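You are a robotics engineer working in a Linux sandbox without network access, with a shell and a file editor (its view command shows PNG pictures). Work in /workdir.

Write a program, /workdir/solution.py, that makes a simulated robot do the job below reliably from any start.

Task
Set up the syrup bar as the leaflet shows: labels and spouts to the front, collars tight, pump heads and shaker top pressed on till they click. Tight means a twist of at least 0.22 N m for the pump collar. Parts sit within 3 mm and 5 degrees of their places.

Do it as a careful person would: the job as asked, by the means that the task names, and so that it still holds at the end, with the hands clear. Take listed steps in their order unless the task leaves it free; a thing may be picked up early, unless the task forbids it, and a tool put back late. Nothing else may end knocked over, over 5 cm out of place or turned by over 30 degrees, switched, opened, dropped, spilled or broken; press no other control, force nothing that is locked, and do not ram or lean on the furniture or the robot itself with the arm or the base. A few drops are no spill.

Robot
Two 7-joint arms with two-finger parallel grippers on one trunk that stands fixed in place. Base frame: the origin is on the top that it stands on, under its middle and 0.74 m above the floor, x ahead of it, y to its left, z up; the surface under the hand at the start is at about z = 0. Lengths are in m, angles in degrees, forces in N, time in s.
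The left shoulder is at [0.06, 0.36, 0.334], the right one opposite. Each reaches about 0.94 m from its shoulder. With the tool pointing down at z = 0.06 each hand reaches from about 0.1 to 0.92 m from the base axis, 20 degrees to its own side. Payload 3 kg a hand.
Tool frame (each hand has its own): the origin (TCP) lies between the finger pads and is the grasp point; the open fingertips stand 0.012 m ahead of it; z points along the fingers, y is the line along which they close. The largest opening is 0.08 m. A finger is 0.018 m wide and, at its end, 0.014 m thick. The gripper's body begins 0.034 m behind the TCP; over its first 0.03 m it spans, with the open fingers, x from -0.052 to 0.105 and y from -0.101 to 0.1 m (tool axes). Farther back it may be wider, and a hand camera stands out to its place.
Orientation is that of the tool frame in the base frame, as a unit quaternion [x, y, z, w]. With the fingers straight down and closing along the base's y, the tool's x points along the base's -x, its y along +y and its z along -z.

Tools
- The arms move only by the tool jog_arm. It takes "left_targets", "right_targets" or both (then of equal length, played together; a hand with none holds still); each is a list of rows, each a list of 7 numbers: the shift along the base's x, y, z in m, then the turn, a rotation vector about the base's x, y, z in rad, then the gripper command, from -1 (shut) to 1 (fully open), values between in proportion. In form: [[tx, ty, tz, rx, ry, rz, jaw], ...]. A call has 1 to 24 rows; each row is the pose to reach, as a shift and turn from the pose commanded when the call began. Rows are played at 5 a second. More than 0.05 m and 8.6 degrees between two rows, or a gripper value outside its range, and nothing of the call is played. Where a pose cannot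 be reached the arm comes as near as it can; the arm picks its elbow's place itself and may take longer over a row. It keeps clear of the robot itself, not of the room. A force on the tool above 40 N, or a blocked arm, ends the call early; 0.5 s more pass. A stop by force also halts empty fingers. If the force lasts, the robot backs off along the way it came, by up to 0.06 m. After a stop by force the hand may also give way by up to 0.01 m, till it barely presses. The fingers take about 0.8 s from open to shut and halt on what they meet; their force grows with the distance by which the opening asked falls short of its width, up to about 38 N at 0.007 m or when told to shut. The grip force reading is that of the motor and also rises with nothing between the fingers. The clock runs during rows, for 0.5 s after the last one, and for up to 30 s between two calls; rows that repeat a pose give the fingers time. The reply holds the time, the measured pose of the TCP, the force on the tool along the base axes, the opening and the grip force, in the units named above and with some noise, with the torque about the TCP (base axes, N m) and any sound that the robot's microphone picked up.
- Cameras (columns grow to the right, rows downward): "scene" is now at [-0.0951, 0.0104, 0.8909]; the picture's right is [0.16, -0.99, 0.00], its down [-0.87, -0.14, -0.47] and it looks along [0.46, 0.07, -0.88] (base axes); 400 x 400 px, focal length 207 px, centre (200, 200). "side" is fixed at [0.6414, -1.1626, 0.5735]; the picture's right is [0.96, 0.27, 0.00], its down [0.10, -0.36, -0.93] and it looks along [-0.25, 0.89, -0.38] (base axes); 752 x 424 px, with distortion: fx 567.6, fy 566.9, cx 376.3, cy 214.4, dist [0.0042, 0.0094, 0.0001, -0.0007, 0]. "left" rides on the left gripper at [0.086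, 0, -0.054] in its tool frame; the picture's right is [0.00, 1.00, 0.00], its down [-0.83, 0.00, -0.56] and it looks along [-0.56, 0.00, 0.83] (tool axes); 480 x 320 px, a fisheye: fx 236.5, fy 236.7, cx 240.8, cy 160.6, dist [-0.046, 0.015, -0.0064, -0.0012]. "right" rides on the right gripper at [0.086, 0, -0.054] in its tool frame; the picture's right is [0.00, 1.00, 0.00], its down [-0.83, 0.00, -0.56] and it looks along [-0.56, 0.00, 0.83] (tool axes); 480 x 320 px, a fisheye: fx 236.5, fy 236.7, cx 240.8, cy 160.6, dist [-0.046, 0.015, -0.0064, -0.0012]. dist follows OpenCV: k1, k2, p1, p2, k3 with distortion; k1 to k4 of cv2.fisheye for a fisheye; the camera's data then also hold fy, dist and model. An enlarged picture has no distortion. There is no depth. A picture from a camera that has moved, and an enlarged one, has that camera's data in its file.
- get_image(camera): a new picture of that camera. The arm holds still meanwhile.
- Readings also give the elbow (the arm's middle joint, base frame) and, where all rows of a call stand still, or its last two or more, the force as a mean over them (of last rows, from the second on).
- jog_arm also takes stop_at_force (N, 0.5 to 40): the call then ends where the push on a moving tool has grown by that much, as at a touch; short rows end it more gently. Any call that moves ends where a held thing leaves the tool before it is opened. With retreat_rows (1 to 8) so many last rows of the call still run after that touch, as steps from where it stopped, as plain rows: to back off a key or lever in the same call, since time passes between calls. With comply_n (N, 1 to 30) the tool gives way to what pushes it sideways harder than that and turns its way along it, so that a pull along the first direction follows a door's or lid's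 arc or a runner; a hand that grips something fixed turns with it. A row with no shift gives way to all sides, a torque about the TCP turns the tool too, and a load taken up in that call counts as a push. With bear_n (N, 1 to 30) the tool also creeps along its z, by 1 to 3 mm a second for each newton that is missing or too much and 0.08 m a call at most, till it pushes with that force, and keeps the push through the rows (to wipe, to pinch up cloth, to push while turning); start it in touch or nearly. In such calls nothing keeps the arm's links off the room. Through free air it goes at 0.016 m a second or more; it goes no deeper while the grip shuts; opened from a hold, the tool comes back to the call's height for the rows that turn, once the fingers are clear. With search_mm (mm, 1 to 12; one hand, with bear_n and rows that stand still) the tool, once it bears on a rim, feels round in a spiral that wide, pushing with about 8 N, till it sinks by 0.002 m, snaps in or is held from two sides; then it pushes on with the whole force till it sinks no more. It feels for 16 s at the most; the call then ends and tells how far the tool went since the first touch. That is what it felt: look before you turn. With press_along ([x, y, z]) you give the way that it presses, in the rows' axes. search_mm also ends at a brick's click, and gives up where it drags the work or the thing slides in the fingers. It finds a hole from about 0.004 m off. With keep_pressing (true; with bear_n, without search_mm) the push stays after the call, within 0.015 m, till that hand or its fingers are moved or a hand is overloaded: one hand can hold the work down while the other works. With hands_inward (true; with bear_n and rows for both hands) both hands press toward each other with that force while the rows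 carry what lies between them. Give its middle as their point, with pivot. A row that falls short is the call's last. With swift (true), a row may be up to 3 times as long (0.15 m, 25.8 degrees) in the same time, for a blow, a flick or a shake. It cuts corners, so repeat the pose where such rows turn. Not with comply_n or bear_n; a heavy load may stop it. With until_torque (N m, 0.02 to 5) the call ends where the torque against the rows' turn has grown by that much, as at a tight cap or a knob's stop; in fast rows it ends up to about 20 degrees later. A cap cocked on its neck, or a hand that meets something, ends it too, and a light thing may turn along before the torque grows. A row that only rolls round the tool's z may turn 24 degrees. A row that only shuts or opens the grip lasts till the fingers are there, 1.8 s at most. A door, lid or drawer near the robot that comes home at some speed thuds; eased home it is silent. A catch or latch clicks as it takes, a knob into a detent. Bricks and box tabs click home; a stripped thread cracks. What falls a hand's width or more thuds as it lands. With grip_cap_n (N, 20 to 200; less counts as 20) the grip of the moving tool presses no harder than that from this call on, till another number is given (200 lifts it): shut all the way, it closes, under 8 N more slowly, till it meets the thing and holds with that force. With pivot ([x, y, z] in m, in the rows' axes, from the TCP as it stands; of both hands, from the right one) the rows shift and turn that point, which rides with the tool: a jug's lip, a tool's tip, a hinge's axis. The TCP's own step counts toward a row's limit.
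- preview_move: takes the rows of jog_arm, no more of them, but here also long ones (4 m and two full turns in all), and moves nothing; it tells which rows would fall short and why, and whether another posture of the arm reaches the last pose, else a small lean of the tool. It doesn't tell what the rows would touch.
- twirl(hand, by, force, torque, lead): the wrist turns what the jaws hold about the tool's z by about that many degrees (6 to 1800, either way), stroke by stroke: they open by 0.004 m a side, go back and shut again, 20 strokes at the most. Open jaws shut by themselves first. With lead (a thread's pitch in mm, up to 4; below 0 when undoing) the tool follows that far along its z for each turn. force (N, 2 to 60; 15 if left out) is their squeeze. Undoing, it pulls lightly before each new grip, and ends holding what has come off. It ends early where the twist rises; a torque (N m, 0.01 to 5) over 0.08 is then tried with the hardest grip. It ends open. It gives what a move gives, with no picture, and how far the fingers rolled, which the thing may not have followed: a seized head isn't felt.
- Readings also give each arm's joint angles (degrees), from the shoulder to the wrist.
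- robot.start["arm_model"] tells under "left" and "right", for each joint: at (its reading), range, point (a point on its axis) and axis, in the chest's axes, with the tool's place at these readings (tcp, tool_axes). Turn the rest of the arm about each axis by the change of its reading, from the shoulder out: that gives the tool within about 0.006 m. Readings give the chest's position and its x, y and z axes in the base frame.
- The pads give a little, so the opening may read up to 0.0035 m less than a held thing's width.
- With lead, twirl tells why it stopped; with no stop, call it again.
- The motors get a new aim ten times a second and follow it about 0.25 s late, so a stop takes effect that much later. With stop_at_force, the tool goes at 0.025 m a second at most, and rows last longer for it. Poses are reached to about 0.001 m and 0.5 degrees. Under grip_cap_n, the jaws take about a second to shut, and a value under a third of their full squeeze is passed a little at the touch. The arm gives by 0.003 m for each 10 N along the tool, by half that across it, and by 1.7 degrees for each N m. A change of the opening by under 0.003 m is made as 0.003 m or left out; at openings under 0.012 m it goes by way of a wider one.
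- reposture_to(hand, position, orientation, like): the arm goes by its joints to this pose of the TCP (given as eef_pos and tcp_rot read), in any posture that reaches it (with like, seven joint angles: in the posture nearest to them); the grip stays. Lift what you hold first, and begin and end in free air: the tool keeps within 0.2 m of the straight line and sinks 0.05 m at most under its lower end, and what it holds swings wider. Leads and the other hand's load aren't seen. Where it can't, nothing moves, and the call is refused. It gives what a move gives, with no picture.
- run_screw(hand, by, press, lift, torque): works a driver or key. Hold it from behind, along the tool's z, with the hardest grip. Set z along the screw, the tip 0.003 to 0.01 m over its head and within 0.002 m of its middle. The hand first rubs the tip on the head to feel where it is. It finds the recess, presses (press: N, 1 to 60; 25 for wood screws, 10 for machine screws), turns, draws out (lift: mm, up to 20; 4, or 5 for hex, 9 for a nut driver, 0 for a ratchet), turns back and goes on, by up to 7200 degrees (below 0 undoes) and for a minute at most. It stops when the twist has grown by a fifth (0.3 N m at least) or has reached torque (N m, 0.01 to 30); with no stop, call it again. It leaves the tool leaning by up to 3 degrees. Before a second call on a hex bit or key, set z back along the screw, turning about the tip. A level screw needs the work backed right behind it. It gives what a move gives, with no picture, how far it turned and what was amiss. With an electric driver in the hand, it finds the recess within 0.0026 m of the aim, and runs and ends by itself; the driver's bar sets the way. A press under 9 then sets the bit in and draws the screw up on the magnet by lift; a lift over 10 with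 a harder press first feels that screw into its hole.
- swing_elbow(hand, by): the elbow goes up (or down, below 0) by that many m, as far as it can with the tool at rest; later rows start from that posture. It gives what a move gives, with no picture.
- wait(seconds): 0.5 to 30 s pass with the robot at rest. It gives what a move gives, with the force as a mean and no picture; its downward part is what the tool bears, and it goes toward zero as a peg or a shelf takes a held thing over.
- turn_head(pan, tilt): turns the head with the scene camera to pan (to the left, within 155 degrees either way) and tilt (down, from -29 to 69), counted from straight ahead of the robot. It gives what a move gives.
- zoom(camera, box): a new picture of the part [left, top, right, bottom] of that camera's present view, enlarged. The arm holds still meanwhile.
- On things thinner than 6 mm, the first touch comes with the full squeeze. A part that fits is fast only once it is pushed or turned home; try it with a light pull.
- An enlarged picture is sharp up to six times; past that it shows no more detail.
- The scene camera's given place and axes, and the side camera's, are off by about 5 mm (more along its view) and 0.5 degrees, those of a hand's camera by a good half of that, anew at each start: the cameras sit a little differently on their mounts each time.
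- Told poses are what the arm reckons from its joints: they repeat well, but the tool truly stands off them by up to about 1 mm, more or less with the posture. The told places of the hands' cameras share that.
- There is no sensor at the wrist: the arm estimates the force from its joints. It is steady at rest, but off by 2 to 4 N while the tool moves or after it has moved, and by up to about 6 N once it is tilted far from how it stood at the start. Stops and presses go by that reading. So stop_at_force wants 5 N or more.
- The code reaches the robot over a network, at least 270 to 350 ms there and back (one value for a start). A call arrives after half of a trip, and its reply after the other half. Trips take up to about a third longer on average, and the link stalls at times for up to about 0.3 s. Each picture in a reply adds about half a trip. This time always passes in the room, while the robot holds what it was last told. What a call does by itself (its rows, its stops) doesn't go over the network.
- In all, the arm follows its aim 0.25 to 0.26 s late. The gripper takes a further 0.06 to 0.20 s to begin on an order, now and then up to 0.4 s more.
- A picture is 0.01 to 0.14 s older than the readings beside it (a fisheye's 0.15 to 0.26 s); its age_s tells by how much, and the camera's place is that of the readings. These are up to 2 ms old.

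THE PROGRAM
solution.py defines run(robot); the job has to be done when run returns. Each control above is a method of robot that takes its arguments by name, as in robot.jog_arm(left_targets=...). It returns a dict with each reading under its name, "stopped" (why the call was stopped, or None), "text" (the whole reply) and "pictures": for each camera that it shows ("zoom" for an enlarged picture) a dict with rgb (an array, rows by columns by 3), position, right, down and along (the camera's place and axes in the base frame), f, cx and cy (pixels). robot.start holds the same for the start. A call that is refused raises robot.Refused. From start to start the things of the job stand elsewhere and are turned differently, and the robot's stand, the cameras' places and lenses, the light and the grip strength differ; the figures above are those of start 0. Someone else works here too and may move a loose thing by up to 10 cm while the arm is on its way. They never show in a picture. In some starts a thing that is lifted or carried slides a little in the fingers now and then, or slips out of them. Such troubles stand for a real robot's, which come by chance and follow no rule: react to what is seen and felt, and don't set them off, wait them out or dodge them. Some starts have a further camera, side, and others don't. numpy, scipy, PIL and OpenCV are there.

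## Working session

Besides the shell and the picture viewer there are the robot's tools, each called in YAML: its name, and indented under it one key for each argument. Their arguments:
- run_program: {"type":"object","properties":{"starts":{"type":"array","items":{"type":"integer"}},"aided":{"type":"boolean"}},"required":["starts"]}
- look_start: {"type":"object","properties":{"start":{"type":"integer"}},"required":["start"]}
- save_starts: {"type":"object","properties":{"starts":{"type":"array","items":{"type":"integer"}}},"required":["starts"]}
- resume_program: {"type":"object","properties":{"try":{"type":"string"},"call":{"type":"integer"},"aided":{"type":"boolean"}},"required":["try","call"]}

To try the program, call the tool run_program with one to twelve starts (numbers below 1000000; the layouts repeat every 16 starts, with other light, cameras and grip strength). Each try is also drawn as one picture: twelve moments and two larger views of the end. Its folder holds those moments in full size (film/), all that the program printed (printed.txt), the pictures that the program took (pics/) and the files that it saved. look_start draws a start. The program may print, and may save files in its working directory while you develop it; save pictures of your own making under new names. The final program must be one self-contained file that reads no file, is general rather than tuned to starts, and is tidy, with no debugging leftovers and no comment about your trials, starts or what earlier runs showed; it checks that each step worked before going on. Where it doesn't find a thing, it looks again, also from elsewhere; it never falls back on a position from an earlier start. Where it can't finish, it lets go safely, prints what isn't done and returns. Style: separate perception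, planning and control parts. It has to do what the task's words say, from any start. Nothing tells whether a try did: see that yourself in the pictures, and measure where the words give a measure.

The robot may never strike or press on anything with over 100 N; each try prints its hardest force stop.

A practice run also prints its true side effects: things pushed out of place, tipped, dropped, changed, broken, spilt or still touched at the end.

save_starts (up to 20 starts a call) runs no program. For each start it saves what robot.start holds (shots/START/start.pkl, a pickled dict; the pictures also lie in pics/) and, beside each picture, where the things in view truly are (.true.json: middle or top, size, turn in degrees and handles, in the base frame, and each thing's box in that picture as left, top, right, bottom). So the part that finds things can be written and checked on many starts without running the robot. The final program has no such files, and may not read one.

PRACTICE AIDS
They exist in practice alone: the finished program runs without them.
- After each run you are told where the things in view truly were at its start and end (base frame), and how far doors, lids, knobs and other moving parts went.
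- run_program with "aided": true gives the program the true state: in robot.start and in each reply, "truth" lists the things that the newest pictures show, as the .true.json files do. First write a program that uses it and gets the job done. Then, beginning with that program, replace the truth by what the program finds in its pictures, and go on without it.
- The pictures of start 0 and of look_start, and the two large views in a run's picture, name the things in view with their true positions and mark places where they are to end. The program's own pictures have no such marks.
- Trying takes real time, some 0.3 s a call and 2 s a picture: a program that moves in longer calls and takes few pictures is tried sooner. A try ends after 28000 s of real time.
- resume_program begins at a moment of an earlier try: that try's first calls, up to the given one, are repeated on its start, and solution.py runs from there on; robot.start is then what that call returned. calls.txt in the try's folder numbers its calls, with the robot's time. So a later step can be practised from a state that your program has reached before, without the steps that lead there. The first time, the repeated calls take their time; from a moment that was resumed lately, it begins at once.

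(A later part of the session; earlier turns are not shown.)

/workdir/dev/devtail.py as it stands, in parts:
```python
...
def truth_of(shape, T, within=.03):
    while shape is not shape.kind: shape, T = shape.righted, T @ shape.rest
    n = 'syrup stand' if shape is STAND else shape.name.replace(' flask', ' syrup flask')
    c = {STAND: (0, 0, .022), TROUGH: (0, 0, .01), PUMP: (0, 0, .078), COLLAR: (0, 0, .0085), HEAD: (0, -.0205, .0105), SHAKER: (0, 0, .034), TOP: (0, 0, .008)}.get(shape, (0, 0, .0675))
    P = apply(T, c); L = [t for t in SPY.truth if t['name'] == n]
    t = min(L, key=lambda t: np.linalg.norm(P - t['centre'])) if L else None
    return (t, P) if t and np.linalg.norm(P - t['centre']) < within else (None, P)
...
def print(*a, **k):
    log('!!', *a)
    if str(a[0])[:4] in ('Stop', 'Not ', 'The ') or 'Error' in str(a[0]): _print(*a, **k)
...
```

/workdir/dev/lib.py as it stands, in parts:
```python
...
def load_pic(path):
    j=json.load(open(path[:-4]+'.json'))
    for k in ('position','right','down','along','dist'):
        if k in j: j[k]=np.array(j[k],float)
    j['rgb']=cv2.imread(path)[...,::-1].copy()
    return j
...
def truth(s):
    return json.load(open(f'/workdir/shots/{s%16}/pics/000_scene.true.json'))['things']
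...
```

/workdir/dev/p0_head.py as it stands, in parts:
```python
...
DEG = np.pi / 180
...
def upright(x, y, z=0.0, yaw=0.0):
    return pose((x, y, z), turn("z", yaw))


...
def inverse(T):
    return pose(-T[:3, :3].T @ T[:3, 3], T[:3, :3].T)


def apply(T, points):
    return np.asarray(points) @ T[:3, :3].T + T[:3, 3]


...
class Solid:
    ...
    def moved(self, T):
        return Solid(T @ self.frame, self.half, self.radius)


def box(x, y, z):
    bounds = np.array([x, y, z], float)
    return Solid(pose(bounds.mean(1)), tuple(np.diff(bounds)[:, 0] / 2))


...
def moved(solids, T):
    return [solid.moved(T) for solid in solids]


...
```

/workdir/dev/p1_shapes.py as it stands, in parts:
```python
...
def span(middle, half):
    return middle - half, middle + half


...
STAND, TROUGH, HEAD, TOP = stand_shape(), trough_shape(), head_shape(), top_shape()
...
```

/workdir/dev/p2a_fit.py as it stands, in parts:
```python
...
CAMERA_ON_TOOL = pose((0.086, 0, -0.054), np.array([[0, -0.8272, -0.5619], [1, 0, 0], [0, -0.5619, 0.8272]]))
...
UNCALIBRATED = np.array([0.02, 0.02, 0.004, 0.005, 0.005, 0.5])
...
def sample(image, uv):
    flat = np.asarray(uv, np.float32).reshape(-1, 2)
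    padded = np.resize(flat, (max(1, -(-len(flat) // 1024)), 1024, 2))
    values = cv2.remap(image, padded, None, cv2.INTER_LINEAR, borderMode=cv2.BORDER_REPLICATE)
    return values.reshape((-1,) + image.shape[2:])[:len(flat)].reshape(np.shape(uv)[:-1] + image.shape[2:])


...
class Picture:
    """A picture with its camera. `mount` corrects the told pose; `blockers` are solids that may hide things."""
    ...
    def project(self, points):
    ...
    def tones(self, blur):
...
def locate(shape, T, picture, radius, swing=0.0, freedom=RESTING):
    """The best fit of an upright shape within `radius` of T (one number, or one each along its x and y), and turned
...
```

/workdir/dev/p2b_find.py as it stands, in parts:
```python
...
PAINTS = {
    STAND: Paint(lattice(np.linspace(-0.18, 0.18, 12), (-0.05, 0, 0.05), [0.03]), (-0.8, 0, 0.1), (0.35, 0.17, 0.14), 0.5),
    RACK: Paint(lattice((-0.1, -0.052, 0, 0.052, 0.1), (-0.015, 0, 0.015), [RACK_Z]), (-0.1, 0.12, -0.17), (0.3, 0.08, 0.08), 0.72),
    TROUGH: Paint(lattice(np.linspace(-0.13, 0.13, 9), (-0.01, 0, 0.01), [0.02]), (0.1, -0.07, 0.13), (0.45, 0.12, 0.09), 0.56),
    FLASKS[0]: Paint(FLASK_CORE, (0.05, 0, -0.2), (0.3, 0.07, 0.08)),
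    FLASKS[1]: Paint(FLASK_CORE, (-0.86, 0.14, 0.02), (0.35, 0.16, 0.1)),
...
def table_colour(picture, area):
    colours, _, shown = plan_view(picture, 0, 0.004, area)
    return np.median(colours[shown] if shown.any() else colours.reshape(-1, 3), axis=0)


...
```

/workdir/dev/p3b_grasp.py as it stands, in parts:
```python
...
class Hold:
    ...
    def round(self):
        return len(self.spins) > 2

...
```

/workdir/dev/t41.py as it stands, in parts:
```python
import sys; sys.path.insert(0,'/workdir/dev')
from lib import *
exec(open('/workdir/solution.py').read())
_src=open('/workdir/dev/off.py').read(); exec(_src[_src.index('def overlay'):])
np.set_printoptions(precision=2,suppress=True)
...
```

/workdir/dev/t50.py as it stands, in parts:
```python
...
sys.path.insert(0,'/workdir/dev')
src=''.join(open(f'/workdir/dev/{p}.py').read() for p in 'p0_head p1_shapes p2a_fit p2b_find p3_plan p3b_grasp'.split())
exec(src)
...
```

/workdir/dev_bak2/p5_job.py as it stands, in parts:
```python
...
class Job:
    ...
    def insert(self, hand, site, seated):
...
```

```bash
cd /workdir && W=200 dev/ctx 041_start195 'does not go in' 12 32; echo; W=200 dev/ctx 042_start214 'head does not go in' 10 22
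```

```text
#605 rep l p [0.4535 0.0151 0.2546] F [2.0 -1.4 1.7] w 0.0452 36.9 dq 3 
#606 rep l p [0.3673 -0.0045 0.1403] F [3.0 -0.4 2.9] w 0.0452 36.9 dq 2 
 #607 in hand 0.67 135 [ 0.8 -0. -0.4] [-0. -0.2 0.1] | before 
 #607 measure sprinkle shaker 0.3 263 moved [-0.1 0.1 0. ] -0.0 ERR [ 1.5 -1.8 0. ] yaw -0.0 tilt 0.0/0
#608 jog l d=[-0.5 -0.7 0. ] j=-1.00 n=1 p [0.3666 -0.0043 0.1404] F [2.9 -0.1 3.0] w 0.0452 37.1 
#609 jog {F8} l d=[ 0. 0. -37.] j=-1.00 n=2 p [0.367 -0.0044 0.1031] F [1.9 1.0 2.0] w 0.0452 36.8 
#610 jog l d=[-0.2 -0.1 0.2] j=-1.00 n=1 p [0.367 -0.0043 0.1032] F [1.9 1.0 1.9] w 0.0452 37.3 
#611 jog l d=[-0.2 -0.2 0.1] j=-1.00 n=1 p [0.3665 -0.0048 0.1033] F [2.4 0.8 1.5] w 0.0452 36.8 
#612 jog {F7} l d=[ 0. 0. -20.1] j=-1.00 n=11 p [0.3666 -0.0047 0.1006] F [2.1 0.9 2.5] w 0.0452 37.2 stopped in row 4: FORCE
#613 jog {F11} l d=[ 0. 0. -19.8] j=-1.00 n=10 p [0.3666 -0.0047 0.1002] F [2.0 0.8 2.1] w 0.0452 36.4 stopped in row 3: FORCE
#614 jog {bear_n: 12 search_mm: 4} l d=[0. 0. 0.] j=-1.00 n=3 p [0.3691 -0.003 0.0971] F [0.1 -0.2 12.1] w 0.0452 36.7 the left tool went since the first touch: [0.0024 0.002 -0.0028]
!! shaker top: the shaker top does not go in
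#615 jog l d=[-2.5 -1.6 43.3] r4.0 j=-1.00 n=3 p [0.3655 -0.0039 0.1366] F [2.9 0.6 2.1] w 0.0454 37.0 
 #616 in hand 0.56 163 [ 2.1 1.1 -3.1] [-0.3 -9.8 -5.2] | before 
 #616 measure sprinkle shaker 0.4 263 moved [-1.1 0.4 0. ] -0.0 ERR [ 0.4 -0.4 0. ] yaw 0.0 tilt 0.0/0
#617 jog l d=[-2.3 -2.3 1.4] r9.9 j=-1.00 n=2 p [0.3632 -0.0069 0.1389] F [1.5 0.3 2.9] w 0.0452 36.8 
#618 jog {F8} l d=[ 0. 0. -37.] j=-1.00 n=2 p [0.3631 -0.0068 0.1019] F [2.4 1.3 3.0] w 0.0452 36.7 
#619 jog l d=[ 0.1 0.4 -0.5] j=-1.00 n=1 p [0.3632 -0.0068 0.1007] F [2.1 0.9 3.1] w 0.0452 36.8 
#620 jog l d=[0. 0.4 0.2] j=-1.00 n=1 p [0.3633 -0.0058 0.1021] F [2.3 0.6 3.1] w 0.0452 37.3 
#621 jog l d=[-0. -0.2 -0.6] j=-1.00 n=1 p [0.3632 -0.0059 0.1007] F [2.3 0.2 3.3] w 0.0452 37.1 
#622 jog {F7} l d=[ 0. 0. -19.9] j=-1.00 n=10 p [0.3644 -0.0062 0.09] F [1.5 0.4 4.9] w 0.0452 37.4 stopped in row 8: FORCE
#623 jog {F22} l d=[ 0. 0. -18.2] j=-1.00 n=10 p [0.3635 -0.0062 0.0882] F [1.0 0.6 4.6] w 0.0452 37.3 heard: snap | stopped in row 7: FORCE
#624 jog l d=[0. 0. 0.] j=0.60 n=1 p [0.3635 -0.0062 0.0881] F [2.3 0.5 2.5] w 0.0643 0.1 
#625 jog l d=[ 8.4 18. 67.1] j=0.60 n=4 p [0.3717 0.012 0.1548] F [0.4 -0.1 1.5] w 0.0643 0.1 
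#626 rep l p [0.3902 0.0388 0.2358] F [1.1 2.0 2.2] w 0.0643 0.2 dq 0 
 #627 measure shaker top 0.76 318 moved [0.5 0.7 0.1] -7.8 
 done shaker top [(sprinkle sh [0.366 -0.002 0.05] 74.0 0)]
== head of the cake batter flask
CHECKPOINT 627 cpu 268 real 1502
#628 rep l p [0.3678 -0.2581 0.3439] F [1.7 2.6 3.3] w 0.0643 0.0 dq 0 
 #629 measure pump head 0.72 216 moved [-0.7 -0.1 -0.1] 1.7 ERR [-0.7 -1.5 -0.5] yaw 0.3 tilt 0.0/0
 done head of the cake batter flask [(cake batter [0.367 -0.306 0.084] 91.0 0) (pump [0.367 -0.306 0.113] -85.0 0) (pump collar [0.367 -0.306 0.147] -52.0 0) (pump head [0.388 -0.305 0.191] 91.0 0)]
== head of the chocolate flask
CHECKPOINT 629 cpu 270 real 1505
#630 rep l p [0.3683 -0.1822 0.3444] F [2.5 0.6 4.2] w 0.0643 0.1 dq 0 
 #631 measure pump head 0.66 216 moved [-0.6 0.9 -0.1] 0.5 
 done head of the chocolate flask [(chocolate s [0.368 -0.23 0.084] 91.0 0) (pump [0.368 -0.23 0.113] -51.0 0)]
== head of the raspberry flask
CHECKPOINT 631 cpu 272 real 1508
#632 rep l p [0.3676 -0.1054 0.345] F [3.9 1.0 3.2] w 0.0643 0.0 dq 12 

#512 rep l p [0.395 -0.0878 0.301] F [-0.4 -1.7 -1.6] w 0.0274 25.1 dq 4 
#513 rep l p [0.3949 -0.0882 0.2409] F [-0.6 -0.2 -1.1] w 0.0274 25.1 dq 1 
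 #514 in hand 0.41 114 [-0.4 -0.3 0.2] [-0. 0. 0.4] ERR [-1.1 1.8 1.2] yaw -7.2 tilt 0.3/3 | before ERR [-0.6 1.7 1.2] yaw -6.9 tilt 0.2/3
 #514 measure pump 0.72 208 moved [1.3 1. 0. ] -0.0 ERR [ 0.1 0.1 -0. ] yaw -0.0 tilt 0.0/0
#515 jog l d=[1.8 1. 0. ] j=-1.00 n=1 p [0.3965 -0.0869 0.2409] F [-0.8 1.3 -1.0] w 0.0274 24.8 
#516 jog {F8} l d=[ 0. 0. -31.] j=-1.00 n=2 p [0.3967 -0.087 0.2096] F [0.0 0.6 -1.0] w 0.0274 24.8 
#517 jog {F7} l d=[ 0. 0. -20.6] j=-1.00 n=11 p [0.3973 -0.087 0.2076] F [-0.6 0.7 0.1] w 0.0274 25.2 stopped in row 4: FORCE
#518 jog {F11} l d=[ 0. 0. -21.] j=-1.00 n=11 p [0.3972 -0.0872 0.2076] F [-1.8 0.9 -0.7] w 0.0274 24.8 stopped in row 4: FORCE
#519 jog {bear_n: 12 search_mm: 4} l d=[0. 0. 0.] j=-1.00 n=3 p [0.3976 -0.0876 0.2078] F [-1.7 0.3 5.6] w 0.0274 24.7 the left tool went since the first touch: [0.0002 -0.0001 0.0]
!! head of the mint flask: the pump head does not go in
#520 jog l d=[-1. 0.6 33.4] j=-1.00 n=2 p [0.3956 -0.088 0.2379] F [0.1 -0.9 -5.3] w 0.0274 24.4 
 #521 in hand 0.64 101 [ 1.8 -0.4 -1. ] [-0. 2.4 -1. ] ERR [0.1 3.4 0.7] yaw -7.0 tilt 2.7/3 | before ERR [-1.4 1.9 1.2] yaw -7.8 tilt 0.4/3
 #521 measure pump 0.71 211 moved [0. 0. 0.] 0.0 ERR [0.1 0.1 0. ] yaw -0.0 tilt 0.0/0
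#522 jog l d=[-0.3 -0.5 3.3] r2.8 j=-1.00 n=1 p [0.3947 -0.089 0.2414] F [0.1 -0.1 -3.4] w 0.0274 24.9 
#523 jog {F8} l d=[ 0. 0. -31.] j=-1.00 n=2 p [0.3948 -0.0878 0.2093] F [0.0 0.7 -2.6] w 0.0274 25.2 
#524 jog l d=[ 0.3 -0.4 0.5] j=-1.00 n=1 p [0.3947 -0.0889 0.2106] F [-1.9 1.2 -2.0] w 0.0274 24.6 
#525 jog l d=[ 0.4 0.2 -0.2] j=-1.00 n=1 p [0.3957 -0.0887 0.2105] F [-1.5 1.7 -2.7] w 0.0274 25.7 
#526 jog l d=[-0.2 0.1 -0.2] j=-1.00 n=1 p [0.3956 -0.0888 0.2105] F [-2.4 0.8 -1.9] w 0.0274 25.1 
#527 jog l d=[-0.2 0.2 -0.2] j=-1.00 n=1 p [0.3956 -0.0878 0.2103] F [-1.0 1.0 -1.3] w 0.0274 24.9 
#528 jog l d=[-0.2 -0.4 -0.1] j=-1.00 n=1 p [0.3951 -0.089 0.2098] F [-2.0 -0.9 -1.5] w 0.0274 24.8 
#529 jog {F7} l d=[ 0. 0. -20.8] j=-1.00 n=11 p [0.3953 -0.0886 0.2037] F [-0.8 0.3 -3.2] w 0.0274 25.1 stopped in row 6: FORCE
#530 jog {F22} l d=[ 0. 0. -23.7] j=-1.00 n=12 p [0.3958 -0.089 0.1968] F [-1.2 1.6 1.5] w 0.0274 25.4 heard: snap | stopped in row 10: FORCE
#531 jog l d=[0. 0. 0.] j=0.15 n=1 p [0.3948 -0.0892 0.1963] F [-1.8 2.5 0.2] w 0.0462 0.0 
 #532 measure pump head 0.6 134 moved [-0.6 0.2 0.4] -0.0 ERR [-1. 3. -0.2] yaw -6.5 tilt 0.0/1
#533 jog l d=[26.5 21.6 61.1] j=0.15 n=4 p [0.4214 -0.0671 0.2575] F [-0.5 -0.9 -3.5] w 0.0462 0.0 
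#534 rep l p [0.4201 -0.0448 0.3444] F [-0.8 0.1 -4.1] w 0.0462 0.1 dq 11 
 #535 measure pump head 0.68 224 moved [ 1.1 -0.9 -0.1] 6.0 ERR [ 0.4 -0.1 -0.6] yaw -0.5 tilt 0.0/1
#536 rep l p [0.3965 -0.0878 0.2638] F [0.5 -0.6 -0.8] w 0.0462 0.1 dq 2 
#537 jog l d=[0. 0. 0.] j=0.15 n=1 p [0.3964 -0.0878 0.2638] F [0.6 -0.6 -0.8] w 0.0462 0.1 
```

```bash
cd /workdir && tail -n 45 runs/028_start112/log.txt | cut -c1-260
```

```text
#642 jog_arm {'stop_at_force': 7} l d=[  0.    0.  -29.9] j=-1.00 n=15 t 1543.6 p [0.4571, -0.116, 0.0781] F [0.3, 0.7, -2.4] T [-0.09, -0.07, 0.08] w 0.0434 32.3  stopped in row 6 (left hand): the force on the tool changed by as much as was asked; the command
#643 jog_arm {'stop_at_force': 11} l d=[  0.    0.  -26.9] j=-1.00 n=14 t 1546.8 p [0.4574, -0.1161, 0.062] F [-1.6, 0.4, 0.5] T [0.01, -0.28, -0.09] w 0.0434 32.4  stopped in row 12 (left hand): the force on the tool changed by as much as was asked; the comma
#644 jog_arm  l d=[0. 0. 0.] j=0.55 n=1 t 1548.0 p [0.4564, -0.116, 0.0619] F [-1.1, 0.2, -1.2] T [0.06, -0.28, -0.07] w 0.0623 0.0  
#645 jog_arm  l d=[ -8.9 -15.6  67.7] j=0.55 n=4 t 1549.6 p [0.4477, -0.1316, 0.1297] F [-0.1, 0.4, -1.5] T [-0.02, -0.17, 0.09] w 0.0623 0.1  
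#646 zoom {'camera': 'left', 'box': [183, 74, 295, 223]}
   #646 measure sprinkle shaker 0.47 263 moved [0.1 0.3 0.1] 0.0 ERR [1.2 0.9 0.1] yaw -0.0 tilt 0.0/0
   done sprinkle shaker [('sprinkle sh', [0.456, -0.117, 0.05], 0.0, 0)]
== shaker top
CHECKPOINT 646  cpu 247 real 1820
#647 reposture_to  l  t 1560.5 p [0.4127, -0.1921, 0.2099] F [0.1, -0.8, -3.6] T [0.36, -0.17, 0.05] w 0.0623 0.0 q [91.4, 29.9, -34.5, 103.1, 0.0, 50.4, 86.4] dq 2 
#648 reposture_to  l  t 1563.5 p [0.4119, -0.2189, 0.2347] F [-0.4, 0.0, -2.7] T [0.03, -0.15, 0.03] w 0.0623 0.1 q [40.9, 21.3, 18.1, 113.2, -9.9, 25.9, 2.5] dq 0 
#649 reposture_to  l  t 1566.5 p [0.196, -0.1561, 0.1548] F [0.4, -0.8, -1.7] T [0.01, 0.06, -0.15] w 0.0623 0.1 q [4.8, 31.9, 64.5, 132.0, -8.3, 33.6, -84.2] dq 1 
#650 reposture_to  l  t 1568.3 p [0.1528, -0.0416, 0.079] F [-0.5, 0.8, -2.4] T [-0.15, 0.02, 0.05] w 0.0623 0.1 q [1.3, 31.3, 61.7, 147.1, -7.1, 31.0, -112.2] dq 1 
#651 jog_arm  l d=[0. 0. 0.] j=0.60 n=1 t 1569.3 p [0.1529, -0.0418, 0.0791] F [-0.5, 0.8, -2.3] T [-0.14, 0.02, 0.03] w 0.0623 0.1  
#652 zoom {'camera': 'left', 'box': [177, 89, 302, 199]}
   #652 measure shaker top 0.76 300 moved [-0.5 -0.  -0.1] 0.1 
#653 jog_arm  l d=[ -9.5   0.2 -17.8] j=0.60 n=2 t 1571.3 p [0.1428, -0.0414, 0.0607] F [0.2, 1.2, -1.5] T [-0.11, 0.01, 0.02] w 0.0623 0.1  
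#654 jog_arm {'stop_at_force': 10} l d=[-22.7   0.4 -44.6] j=0.60 n=3 t 1574.1 p [0.1209, -0.0408, 0.0161] F [-0.9, 0.5, -1.1] T [-0.05, -0.12, 0.03] w 0.0623 0.0  
#655 zoom {'camera': 'left', 'box': [167, 183, 315, 278]}
   #655 measure shaker top 0.64 245 moved [-2.  -0.2 -0.1] -8.3 
#656 jog_arm  l d=[-1.4 -0.3  0.4] j=0.60 n=1 t 1575.8 p [0.1195, -0.0418, 0.0174] F [-1.1, 0.4, -2.1] T [-0.06, 0.04, 0.1] w 0.0623 0.0  
#657 jog_arm  l d=[-0.6  0.3 -0.4] j=0.60 n=1 t 1576.9 p [0.1184, -0.0412, 0.0167] F [-0.4, 1.7, -2.6] T [-0.24, 0.06, 0.1] w 0.0623 0.1  
#658 jog_arm  l d=[0. 0. 0.] j=-1.00 n=1 t 1578.8 p [0.1185, -0.0411, 0.0166] F [-0.3, 1.7, -2.6] T [-0.21, 0.08, 0.09] w 0.0451 31.9  
#659 jog_arm  l d=[ 0.  0. 40.] j=-1.00 n=3 t 1580.2 p [0.119, -0.0409, 0.0566] F [-0.7, 1.5, -3.7] T [-0.14, -0.01, 0.07] w 0.0451 32.1  
#660 reposture_to  l  t 1582.8 p [0.1193, -0.0405, 0.1861] F [-0.9, -0.3, -1.7] T [-0.05, 0.01, -0.19] w 0.0451 31.6 q [-28.7, 28.3, 98.6, 149.9, -2.9, 43.7, -105.4] dq 3 
#661 reposture_to  l  t 1586.3 p [0.4573, -0.116, 0.3395] F [-2.1, -1.7, -1.8] T [-0.03, -0.19, -0.11] w 0.0451 32.6 q [36.8, 31.2, 13.4, 72.2, 5.3, 101.5, -152.4] dq 2 
#662 reposture_to  l  t 1587.8 p [0.4577, -0.116, 0.1406] F [-1.2, 0.9, -2.9] T [-0.11, -0.14, -0.04] w 0.0451 32.2 q [35.8, 40.8, 14.1, 86.5, 2.4, 78.0, -154.7] dq 1 
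#663 zoom {'camera': 'left', 'box': [164, 21, 317, 279]}
   #663 in hand 0.58 240 [-0.9 -0.   4.2] [ 0.1  5.5 -0.6]  | before 
   #663 measure sprinkle shaker 0.53 263 moved [-0.7 -0.9  0. ] 0.0 ERR [ 0.5 -0.1  0. ] yaw -0.0 tilt 0.0/0
#664 jog_arm  l d=[ 2.1 -2.1  3. ] r5.5 j=-1.00 n=1 t 1590.2 p [0.459, -0.1176, 0.1434] F [-1.0, 0.7, -3.0] T [-0.15, -0.05, -0.03] w 0.0451 31.8  
#665 jog_arm {'stop_at_force': 8} l d=[  0.   0. -37.] j=-1.00 n=2 t 1592.5 p [0.459, -0.1184, 0.1056] F [-1.6, 0.1, -1.0] T [-0.1, -0.07, 0.11] w 0.0451 31.7  
#666 jog_arm  l d=[0.1 0.2 0.4] j=-1.00 n=1 t 1593.5 p [0.459, -0.1183, 0.1059] F [-1.5, 0.1, -1.1] T [-0.1, -0.08, 0.09] w 0.0451 31.9  
#667 jog_arm {'stop_at_force': 7} l d=[  0.    0.  -19.9] j=-1.00 n=10 t 1595.6 p [0.46, -0.1183, 0.0989] F [-0.9, 1.1, -1.7] T [-0.16, -0.11, -0.05] w 0.0451 31.4  stopped in row 7 (left hand): the force on the tool changed by as much as was asked; the comman
#668 jog_arm {'stop_at_force': 11} l d=[  0.    0.  -15.3] j=-1.00 n=8 t 1597.5 p [0.4603, -0.1184, 0.0976] F [-0.5, 0.7, -0.2] T [-0.16, -0.14, -0.03] w 0.0451 31.7  stopped in row 5 (left hand): the force on the tool changed by as much as was asked; the comm
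#669 jog_arm {'stop_at_force': 22} l d=[  0.    0.  -20.6] j=-1.00 n=11 t 1600.0 p [0.4611, -0.1183, 0.0942] F [-0.7, 0.4, -1.0] T [-0.07, -0.1, -0.05] w 0.0451 31.8  stopped in row 9 (left hand): the force on the tool changed by as much as was asked; the comm
#670 jog_arm {'stop_at_force': 32} l d=[  0.    0.  -23.2] j=-1.00 n=12 t 1602.9 p [0.4628, -0.1197, 0.0894] F [-1.6, 1.0, 1.7] T [-0.07, -0.14, -0.16] w 0.0451 31.7  stopped in row 10 (left hand): the force on the tool changed by as much as was asked; the com
#671 jog_arm {'stop_at_force': 38} l d=[  0.   0. -22.] j=-1.00 n=11 t 1605.7 p [0.4656, -0.1214, 0.088] F [-1.7, 1.6, 0.7] T [-0.14, -0.13, 0.19] w 0.0451 32.4  stopped in row 10 (left hand): the force on the tool passed its limit at 43 N (the readings are fr
#672 jog_arm  l d=[0. 0. 0.] j=0.60 n=1 t 1606.9 p [0.4655, -0.1213, 0.0878] F [-2.1, 0.8, -1.8] T [-0.17, -0.19, 0.17] w 0.064 0.0  
#673 jog_arm  l d=[ 33.9 -12.5  59.9] j=0.60 n=4 t 1608.5 p [0.4995, -0.134, 0.147] F [-0.9, 0.8, -1.8] T [-0.2, -0.07, -0.05] w 0.064 0.1  
   done shaker top [('sprinkle sh', [0.456, -0.117, 0.05], -1.0, 0)]
#674 reposture_to  l  t 1609.7 p [0.5001, -0.134, 0.2068] F [-1.2, 0.5, -2.2] T [-0.16, -0.12, 0.02] w 0.064 0.1 q [34.1, 49.5, 17.0, 62.2, 1.2, 97.4, -154.5] dq 0 
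#675 reposture_to  l  t 1614.4 p [0.3894, 0.2067, 0.8421] F [1.5, -0.3, -2.0] T [-0.09, 0.02, 0.1] w 0.064 0.1 q [27.7, -9.9, -1.8, 49.9, -0.8, 120.1, 0.3] dq 3 
!! Not done, or not confirmed: shaker top.
REAL 1883 cpu 258
```

```bash
cd /workdir && export OMP_NUM_THREADS=1 OPENBLAS_NUM_THREADS=1 && cat > dev/t43.py <<'EOF'
import sys,time; sys.path.insert(0,'/workdir/dev')
from lib import *
exec(''.join(open('/workdir/dev/'+p+'.py').read() for p in ['p0_head','p1_shapes','p2a_fit','p2b_find']))
np.set_printoptions(precision=2,suppress=True)
def hand_shadow(T,w):
    solids, inner = [box(span(0, 0.02), span(0, 0.1), (-0.1, -0.034))], w / 2
    for side in (-1, 1):
        solids += [box(span(0, 0.0095), sorted((side * inner, side * (inner + 0.016))), (-0.009, 0.012)),
                   box(span(0, 0.0115), sorted((side * (inner + 0.002), side * (inner + 0.027))), (-0.04, -0.009))]
    return moved(solids,T)
runs=[d for r in ('047','046','044','042') for d in sorted(glob.glob(f'/workdir/runs/{r}_start*'))][int(sys.argv[1])::2]
for d in runs:
    s=int(d.split('start')[1]); st=[t for t in truth(s) if t['name']=='syrup stand'][0]; S=upright(*st['centre'][:2],0,st['yaw']*DEG)
    fs=sorted(glob.glob(d+'/pics/*_zoom.png'),key=lambda f:int(f.split('/')[-1].split('_')[0]))
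    t=[load_pic(f) for f in fs[:8]]; D=dict(t[0]); D['rgb']=np.vstack([np.hstack([p['rgb'] for p in t[4*j:4*j+4]]) for j in (0,1)])
    P=Picture(D,'scene'); table=table_colour(P,np.array([[0.1,0.5],[-0.45,0.4]]))
    H=[Picture(load_pic(f),'left') for f in fs[8:10]]
    for h in H: h.blockers=hand_shadow(h.told@inverse(CAMERA_ON_TOOL),.08)
    out=[];t0=time.time()
    for x,yaw in ((0,0),(-.076,0),(.076,0),(0,np.pi)):
        T=S@upright(x,0,0,yaw); f=locate(STAND,T,P,0.012,0,UNCALIBRATED)
        col=sample(P.tones(1).image,P.project(apply(f.pose,PAINTS[STAND].core)))
        dark=((col-table).mean(-1)<-0.3).mean()
        out.append((f.support*2,dark,np.mean([locate(STAND,T,h,0.024,1.5*DEG,UNCALIBRATED).support for h in H])))
    out=np.array(out); print(d[14:],'scene',out[:,0],'dark',out[:,1],'hand',out[:,2],'margins %.2f %.2f'%(out[0,0]-out[1:,0].max(),out[0,2]-out[1:,2].max()),round(time.time()-t0),flush=True)
EOF
(python3 dev/t43.py 0 > /tmp/o0 & python3 dev/t43.py 1 > /tmp/o1; wait); sort /tmp/o0 /tmp/o1
```

```text
042_start208 scene [1.3  0.89 0.88 0.61] dark [1.   0.83 0.86 1.  ] hand [0.64 0.47 0.54 0.21] margins 0.40 0.10 8
042_start209 scene [1.33 0.93 0.94 0.67] dark [1.   0.86 0.75 1.  ] hand [0.71 0.57 0.61 0.25] margins 0.39 0.11 8
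042_start210 scene [1.38 0.96 0.98 0.74] dark [1.   0.86 0.86 1.  ] hand [0.73 0.56 0.62 0.29] margins 0.40 0.11 8
042_start211 scene [1.38 1.03 0.97 0.69] dark [1.   0.81 0.83 1.  ] hand [0.75 0.6  0.62 0.25] margins 0.35 0.12 8
042_start212 scene [1.18 0.76 0.83 0.67] dark [1.   0.83 0.94 0.92] hand [0.67 0.52 0.57 0.25] margins 0.35 0.10 8
042_start213 scene [1.38 0.97 0.97 0.71] dark [1.   0.83 0.86 1.  ] hand [0.79 0.61 0.65 0.27] margins 0.40 0.14 8
042_start214 scene [1.32 0.93 0.91 0.75] dark [1.   0.83 0.81 1.  ] hand [0.73 0.56 0.62 0.25] margins 0.39 0.11 8
042_start215 scene [1.33 0.95 0.94 0.71] dark [1.   0.83 0.89 0.89] hand [0.74 0.54 0.62 0.24] margins 0.38 0.12 7
042_start216 scene [1.3  0.89 0.91 0.7 ] dark [1.   0.83 0.86 0.92] hand [0.79 0.58 0.68 0.28] margins 0.38 0.11 8
042_start217 scene [1.15 0.85 0.72 0.6 ] dark [1.   0.86 0.83 1.  ] hand [0.75 0.6  0.64 0.29] margins 0.30 0.11 7
044_start218 scene [1.18 0.8  0.82 0.61] dark [1.   0.81 0.86 0.89] hand [0.77 0.59 0.65 0.25] margins 0.36 0.12 9
044_start219 scene [1.36 0.97 0.92 0.67] dark [1.   0.83 0.78 1.  ] hand [0.56 0.45 0.46 0.24] margins 0.40 0.10 7
044_start220 scene [1.3  0.92 0.92 0.75] dark [1.   0.86 0.81 1.  ] hand [0.76 0.6  0.64 0.24] margins 0.38 0.12 8
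044_start221 scene [1.29 0.81 0.9  0.67] dark [1.   0.83 0.86 1.  ] hand [0.65 0.55 0.57 0.21] margins 0.38 0.08 7
044_start222 scene [1.25 0.91 0.91 0.63] dark [1.   0.86 0.94 0.89] hand [0.73 0.58 0.61 0.25] margins 0.34 0.12 7
044_start223 scene [1.33 0.92 0.92 0.66] dark [1.   0.86 0.83 0.89] hand [0.75 0.58 0.62 0.28] margins 0.41 0.13 8
044_start224 scene [0.95 0.72 0.78 0.69] dark [0.97 0.81 0.83 0.89] hand [0.79 0.61 0.66 0.25] margins 0.18 0.12 8
044_start225 scene [1.32 0.76 0.93 0.72] dark [1.   0.83 0.75 1.  ] hand [0.73 0.57 0.61 0.24] margins 0.39 0.12 8
044_start226 scene [1.25 0.9  0.88 0.59] dark [1.   0.83 0.86 0.94] hand [0.71 0.54 0.61 0.27] margins 0.34 0.10 8
044_start227 scene [1.43 1.03 1.01 0.7 ] dark [1.   0.81 0.83 1.  ] hand [0.67 0.55 0.56 0.26] margins 0.40 0.11 7
046_start228 scene [1.33 0.93 0.95 0.67] dark [1.   0.86 0.89 1.  ] hand [0.78 0.59 0.65 0.23] margins 0.38 0.13 7
046_start229 scene [1.23 0.86 0.87 0.67] dark [1.   0.83 0.86 1.  ] hand [0.75 0.56 0.61 0.26] margins 0.37 0.14 7
046_start230 scene [1.35 0.94 0.93 0.66] dark [1.   0.83 0.83 0.92] hand [0.65 0.57 0.6  0.29] margins 0.41 0.05 7
046_start231 scene [1.25 0.74 0.9  0.59] dark [1.   0.83 0.89 1.  ] hand [0.68 0.52 0.57 0.24] margins 0.35 0.11 7
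046_start232 scene [1.29 0.88 0.92 0.7 ] dark [1.   0.83 0.86 0.92] hand [0.75 0.56 0.63 0.25] margins 0.37 0.12 7
046_start233 scene [1.27 0.88 0.87 0.68] dark [1.   0.86 0.83 0.89] hand [0.75 0.55 0.63 0.26] margins 0.39 0.12 7
046_start234 scene [1.2  0.83 0.84 0.6 ] dark [1.   0.81 0.86 1.  ] hand [0.71 0.54 0.57 0.27] margins 0.37 0.14 7
046_start235 scene [1.3  0.92 0.94 0.74] dark [1.   0.83 0.78 1.  ] hand [0.76 0.59 0.65 0.28] margins 0.36 0.11 8
046_start236 scene [1.23 0.8  0.87 0.7 ] dark [1.   0.86 0.78 0.89] hand [0.78 0.61 0.66 0.28] margins 0.35 0.12 8
046_start237 scene [1.   0.68 0.78 0.6 ] dark [1.   0.78 0.83 0.89] hand [0.64 0.51 0.56 0.24] margins 0.22 0.08 8
047_start400 scene [1.21 0.87 0.84 0.7 ] dark [1.   0.83 0.86 0.89] hand [0.71 0.55 0.59 0.26] margins 0.34 0.11 7
047_start401 scene [1.37 0.95 0.96 0.72] dark [1.   0.86 0.75 0.89] hand [0.65 0.53 0.57 0.23] margins 0.40 0.08 7
047_start402 scene [1.38 0.96 1.   0.72] dark [1.   0.89 0.86 0.89] hand [0.74 0.55 0.62 0.3 ] margins 0.38 0.12 8
047_start403 scene [1.04 0.89 0.86 0.69] dark [1.   0.89 0.75 1.  ] hand [0.73 0.61 0.62 0.28] margins 0.15 0.11 7
047_start404 scene [1.02 0.75 0.79 0.61] dark [1.   0.83 0.94 0.89] hand [0.71 0.56 0.61 0.25] margins 0.23 0.10 7
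047_start405 scene [1.29 0.91 0.91 0.69] dark [1.   0.83 0.81 1.  ] hand [0.76 0.6  0.64 0.25] margins 0.38 0.12 8
047_start406 scene [1.33 0.92 0.93 0.74] dark [1.   0.83 0.83 0.89] hand [0.78 0.63 0.62 0.29] margins 0.39 0.15 8
047_start407 scene [1.23 0.93 0.93 0.62] dark [1.   0.78 0.89 0.89] hand [0.72 0.51 0.49 0.28] margins 0.30 0.21 7
047_start408 scene [1.3  0.9  0.94 0.73] dark [1.   0.83 0.86 0.92] hand [0.76 0.57 0.66 0.24] margins 0.37 0.11 7
047_start409 scene [1.21 0.82 0.86 0.6 ] dark [1.   0.86 0.83 1.  ] hand [0.79 0.61 0.67 0.25] margins 0.35 0.12 8
```

```bash
cd /workdir && W=190 dev/ctx 046_start230 'did not get through' 7 8; echo; W=190 dev/ctx 046_start233 'did not get through' 7 6; echo; grep -n "fast\|vacate\|press_by" dev/p[0-6]*.py dev/devtail.py dev/x1*.py dev/offjob.py | cut -c1-170
```

```text
 #521 measure pump head 0.73 226 moved [ 1.8 -0.2 -0.2] 0.5 
#522 jog r d=[ 1.2 5. -19.3] j=0.15 n=1 p [0.1781 0.2128 0.065] F [-0.5 0.8 0.3] w 0.0464 0.0 
#523 jog {F10} r d=[ -1.8 12.8 -48.3] j=0.15 n=3 p [0.1764 0.2261 0.0164] F [0.6 -0.2 0.4] w 0.0464 0.0 
 #524 measure pump head 0.65 205 moved [ 0.1 0.5 -0.4] -0.1 
#525 jog r d=[0. 0. 0.] j=-1.00 n=1 p [0.1764 0.2258 0.0161] F [0.5 -0.6 0.4] w 0.0273 25.7 
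#526 jog r d=[ 0. 0. 40.] j=-1.00 n=3 p [0.1761 0.2256 0.0559] F [-1.4 0.2 1.1] w 0.0 20.2 stopped in row 3: the held thing left the tool; the commanded pose is now the measured one
!! head of the chocolate flask: the hand did not get through
#527 jog r d=[0. 0. 0.] j=-1.00 n=1 p [0.176 0.2257 0.056] F [-1.3 0.2 1.1] w 0.0 20.1 
#528 jog r d=[-0.2 0.1 0. ] j=-1.00 n=1 p [0.176 0.2257 0.056] F [-1.3 0.1 1.2] w 0.0 20.0 
#529 rep r p [0.1764 0.1426 0.2143] F [0.0 0.0 0.2] w 0.0 20.4 dq 1 
 #530 found pump head#2 [178. 226. 0.] 
#531 rep r p [0.2122 0.2107 0.2093] F [0.1 1.7 1.7] w 0.0 20.5 dq 0 
#532 rep r p [0.212 0.211 0.1489] F [-0.1 0.2 1.4] w 0.0 20.3 dq 0 

#76 rep r p [0.538 0.1875 0.4904] F [0.8 0.7 0.2] w 0.0799 0.1 dq 1 
#77 rep r p [0.2138 0.3291 0.1931] F [-0.3 0.5 0.5] w 0.0799 0.0 dq 2 
#78 jog r d=[0. 0. 0.] j=0.25 n=1 p [0.2137 0.3291 0.1929] F [-0.1 0.4 0.4] w 0.05 0.0 
 #79 measure cake batter flask 0.67 212 moved [-1.4 0.2 0. ] 0.6 ERR [ 1. 1.2 -0.5] yaw -0.1 tilt 0.0/0
#80 jog r d=[ -8.4 6. -17.8] r0.6 j=0.25 n=2 p [0.2057 0.3347 0.1755] F [-0.1 1.1 1.8] w 0.05 0.1 
#81 jog {F10} r d=[-17.9 14. -44.6] j=0.25 n=3 p [0.1926 0.3449 0.1438] F [0.8 0.6 1.1] w 0.05 0.1 right hand out of reach approached as far as the arm can: row 3 (row 3: the arm would meet 
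!! cake batter flask: the hand did not get through
#82 jog r d=[ 20.4 -15.3 49.3] j=0.25 n=3 p [0.2138 0.3293 0.1925] F [0.3 0.7 0.1] w 0.05 0.1 
#83 rep r p [0.2196 0.345 0.1929] F [0.6 0.2 0.2] w 0.05 0.0 dq 1 
#84 jog r d=[0. 0. 0.] j=0.25 n=1 p [0.2197 0.345 0.1929] F [0.6 0.2 0.2] w 0.05 0.1 
 #85 measure cake batter flask 0.68 204 moved [ 0.3 -0.2 0. ] -0.5 ERR [ 1.2 1. -0.5] yaw -0.6 tilt 0.0/0
#86 jog r d=[ -8.7 0.8 -17.8] j=0.25 n=1 p [0.2104 0.3453 0.1752] F [1.4 1.1 0.9] w 0.05 0.1 

dev/p3b_grasp.py:91:    A part is `fast` once it has clicked or is tight."""
dev/p3b_grasp.py:100:    fast: bool = False
dev/p3b_grasp.py:114:    def vacate(self):
dev/p3b_grasp.py:116:        self.thing, self.fast, self.done = None, False, False
dev/p6_job.py:137:    def press_by_fingertips(self, site):
dev/p6_job.py:338:        """Puts a part into the site and makes it fast."""
dev/p6_job.py:344:        site.fast = site.shape in (HEAD, TOP) and hands.press(hand, site, seated)
dev/p6_job.py:363:        site.fast = site.fast or self.hands.press_by_fingertips(site)
dev/p6_job.py:366:            site.done = site.fast and (site.shape is TOP or abs(site.twist(thing)) < 3.5 * DEG)
dev/p6_job.py:367:            if site.done or not site.fast:
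dev/p6_job.py:393:        if thing is site.thing and not site.fast:
dev/p6_job.py:394:            site.vacate()
dev/devtail.py:104:    d = dict(things=[{**vars(t), 'shape': key(t.shape), 'carrier': ix(t.carrier)} for t in th], lost=len(job.room.lost), area=job.room.area, sites=[ix(
dev/devtail.py:117:    for s, k in zip(job.sites, d.get('fast', d['done'])): s.fast = k
dev/x16.py:22:        thing = site.thing; site.vacate(); thing.fell = False
```

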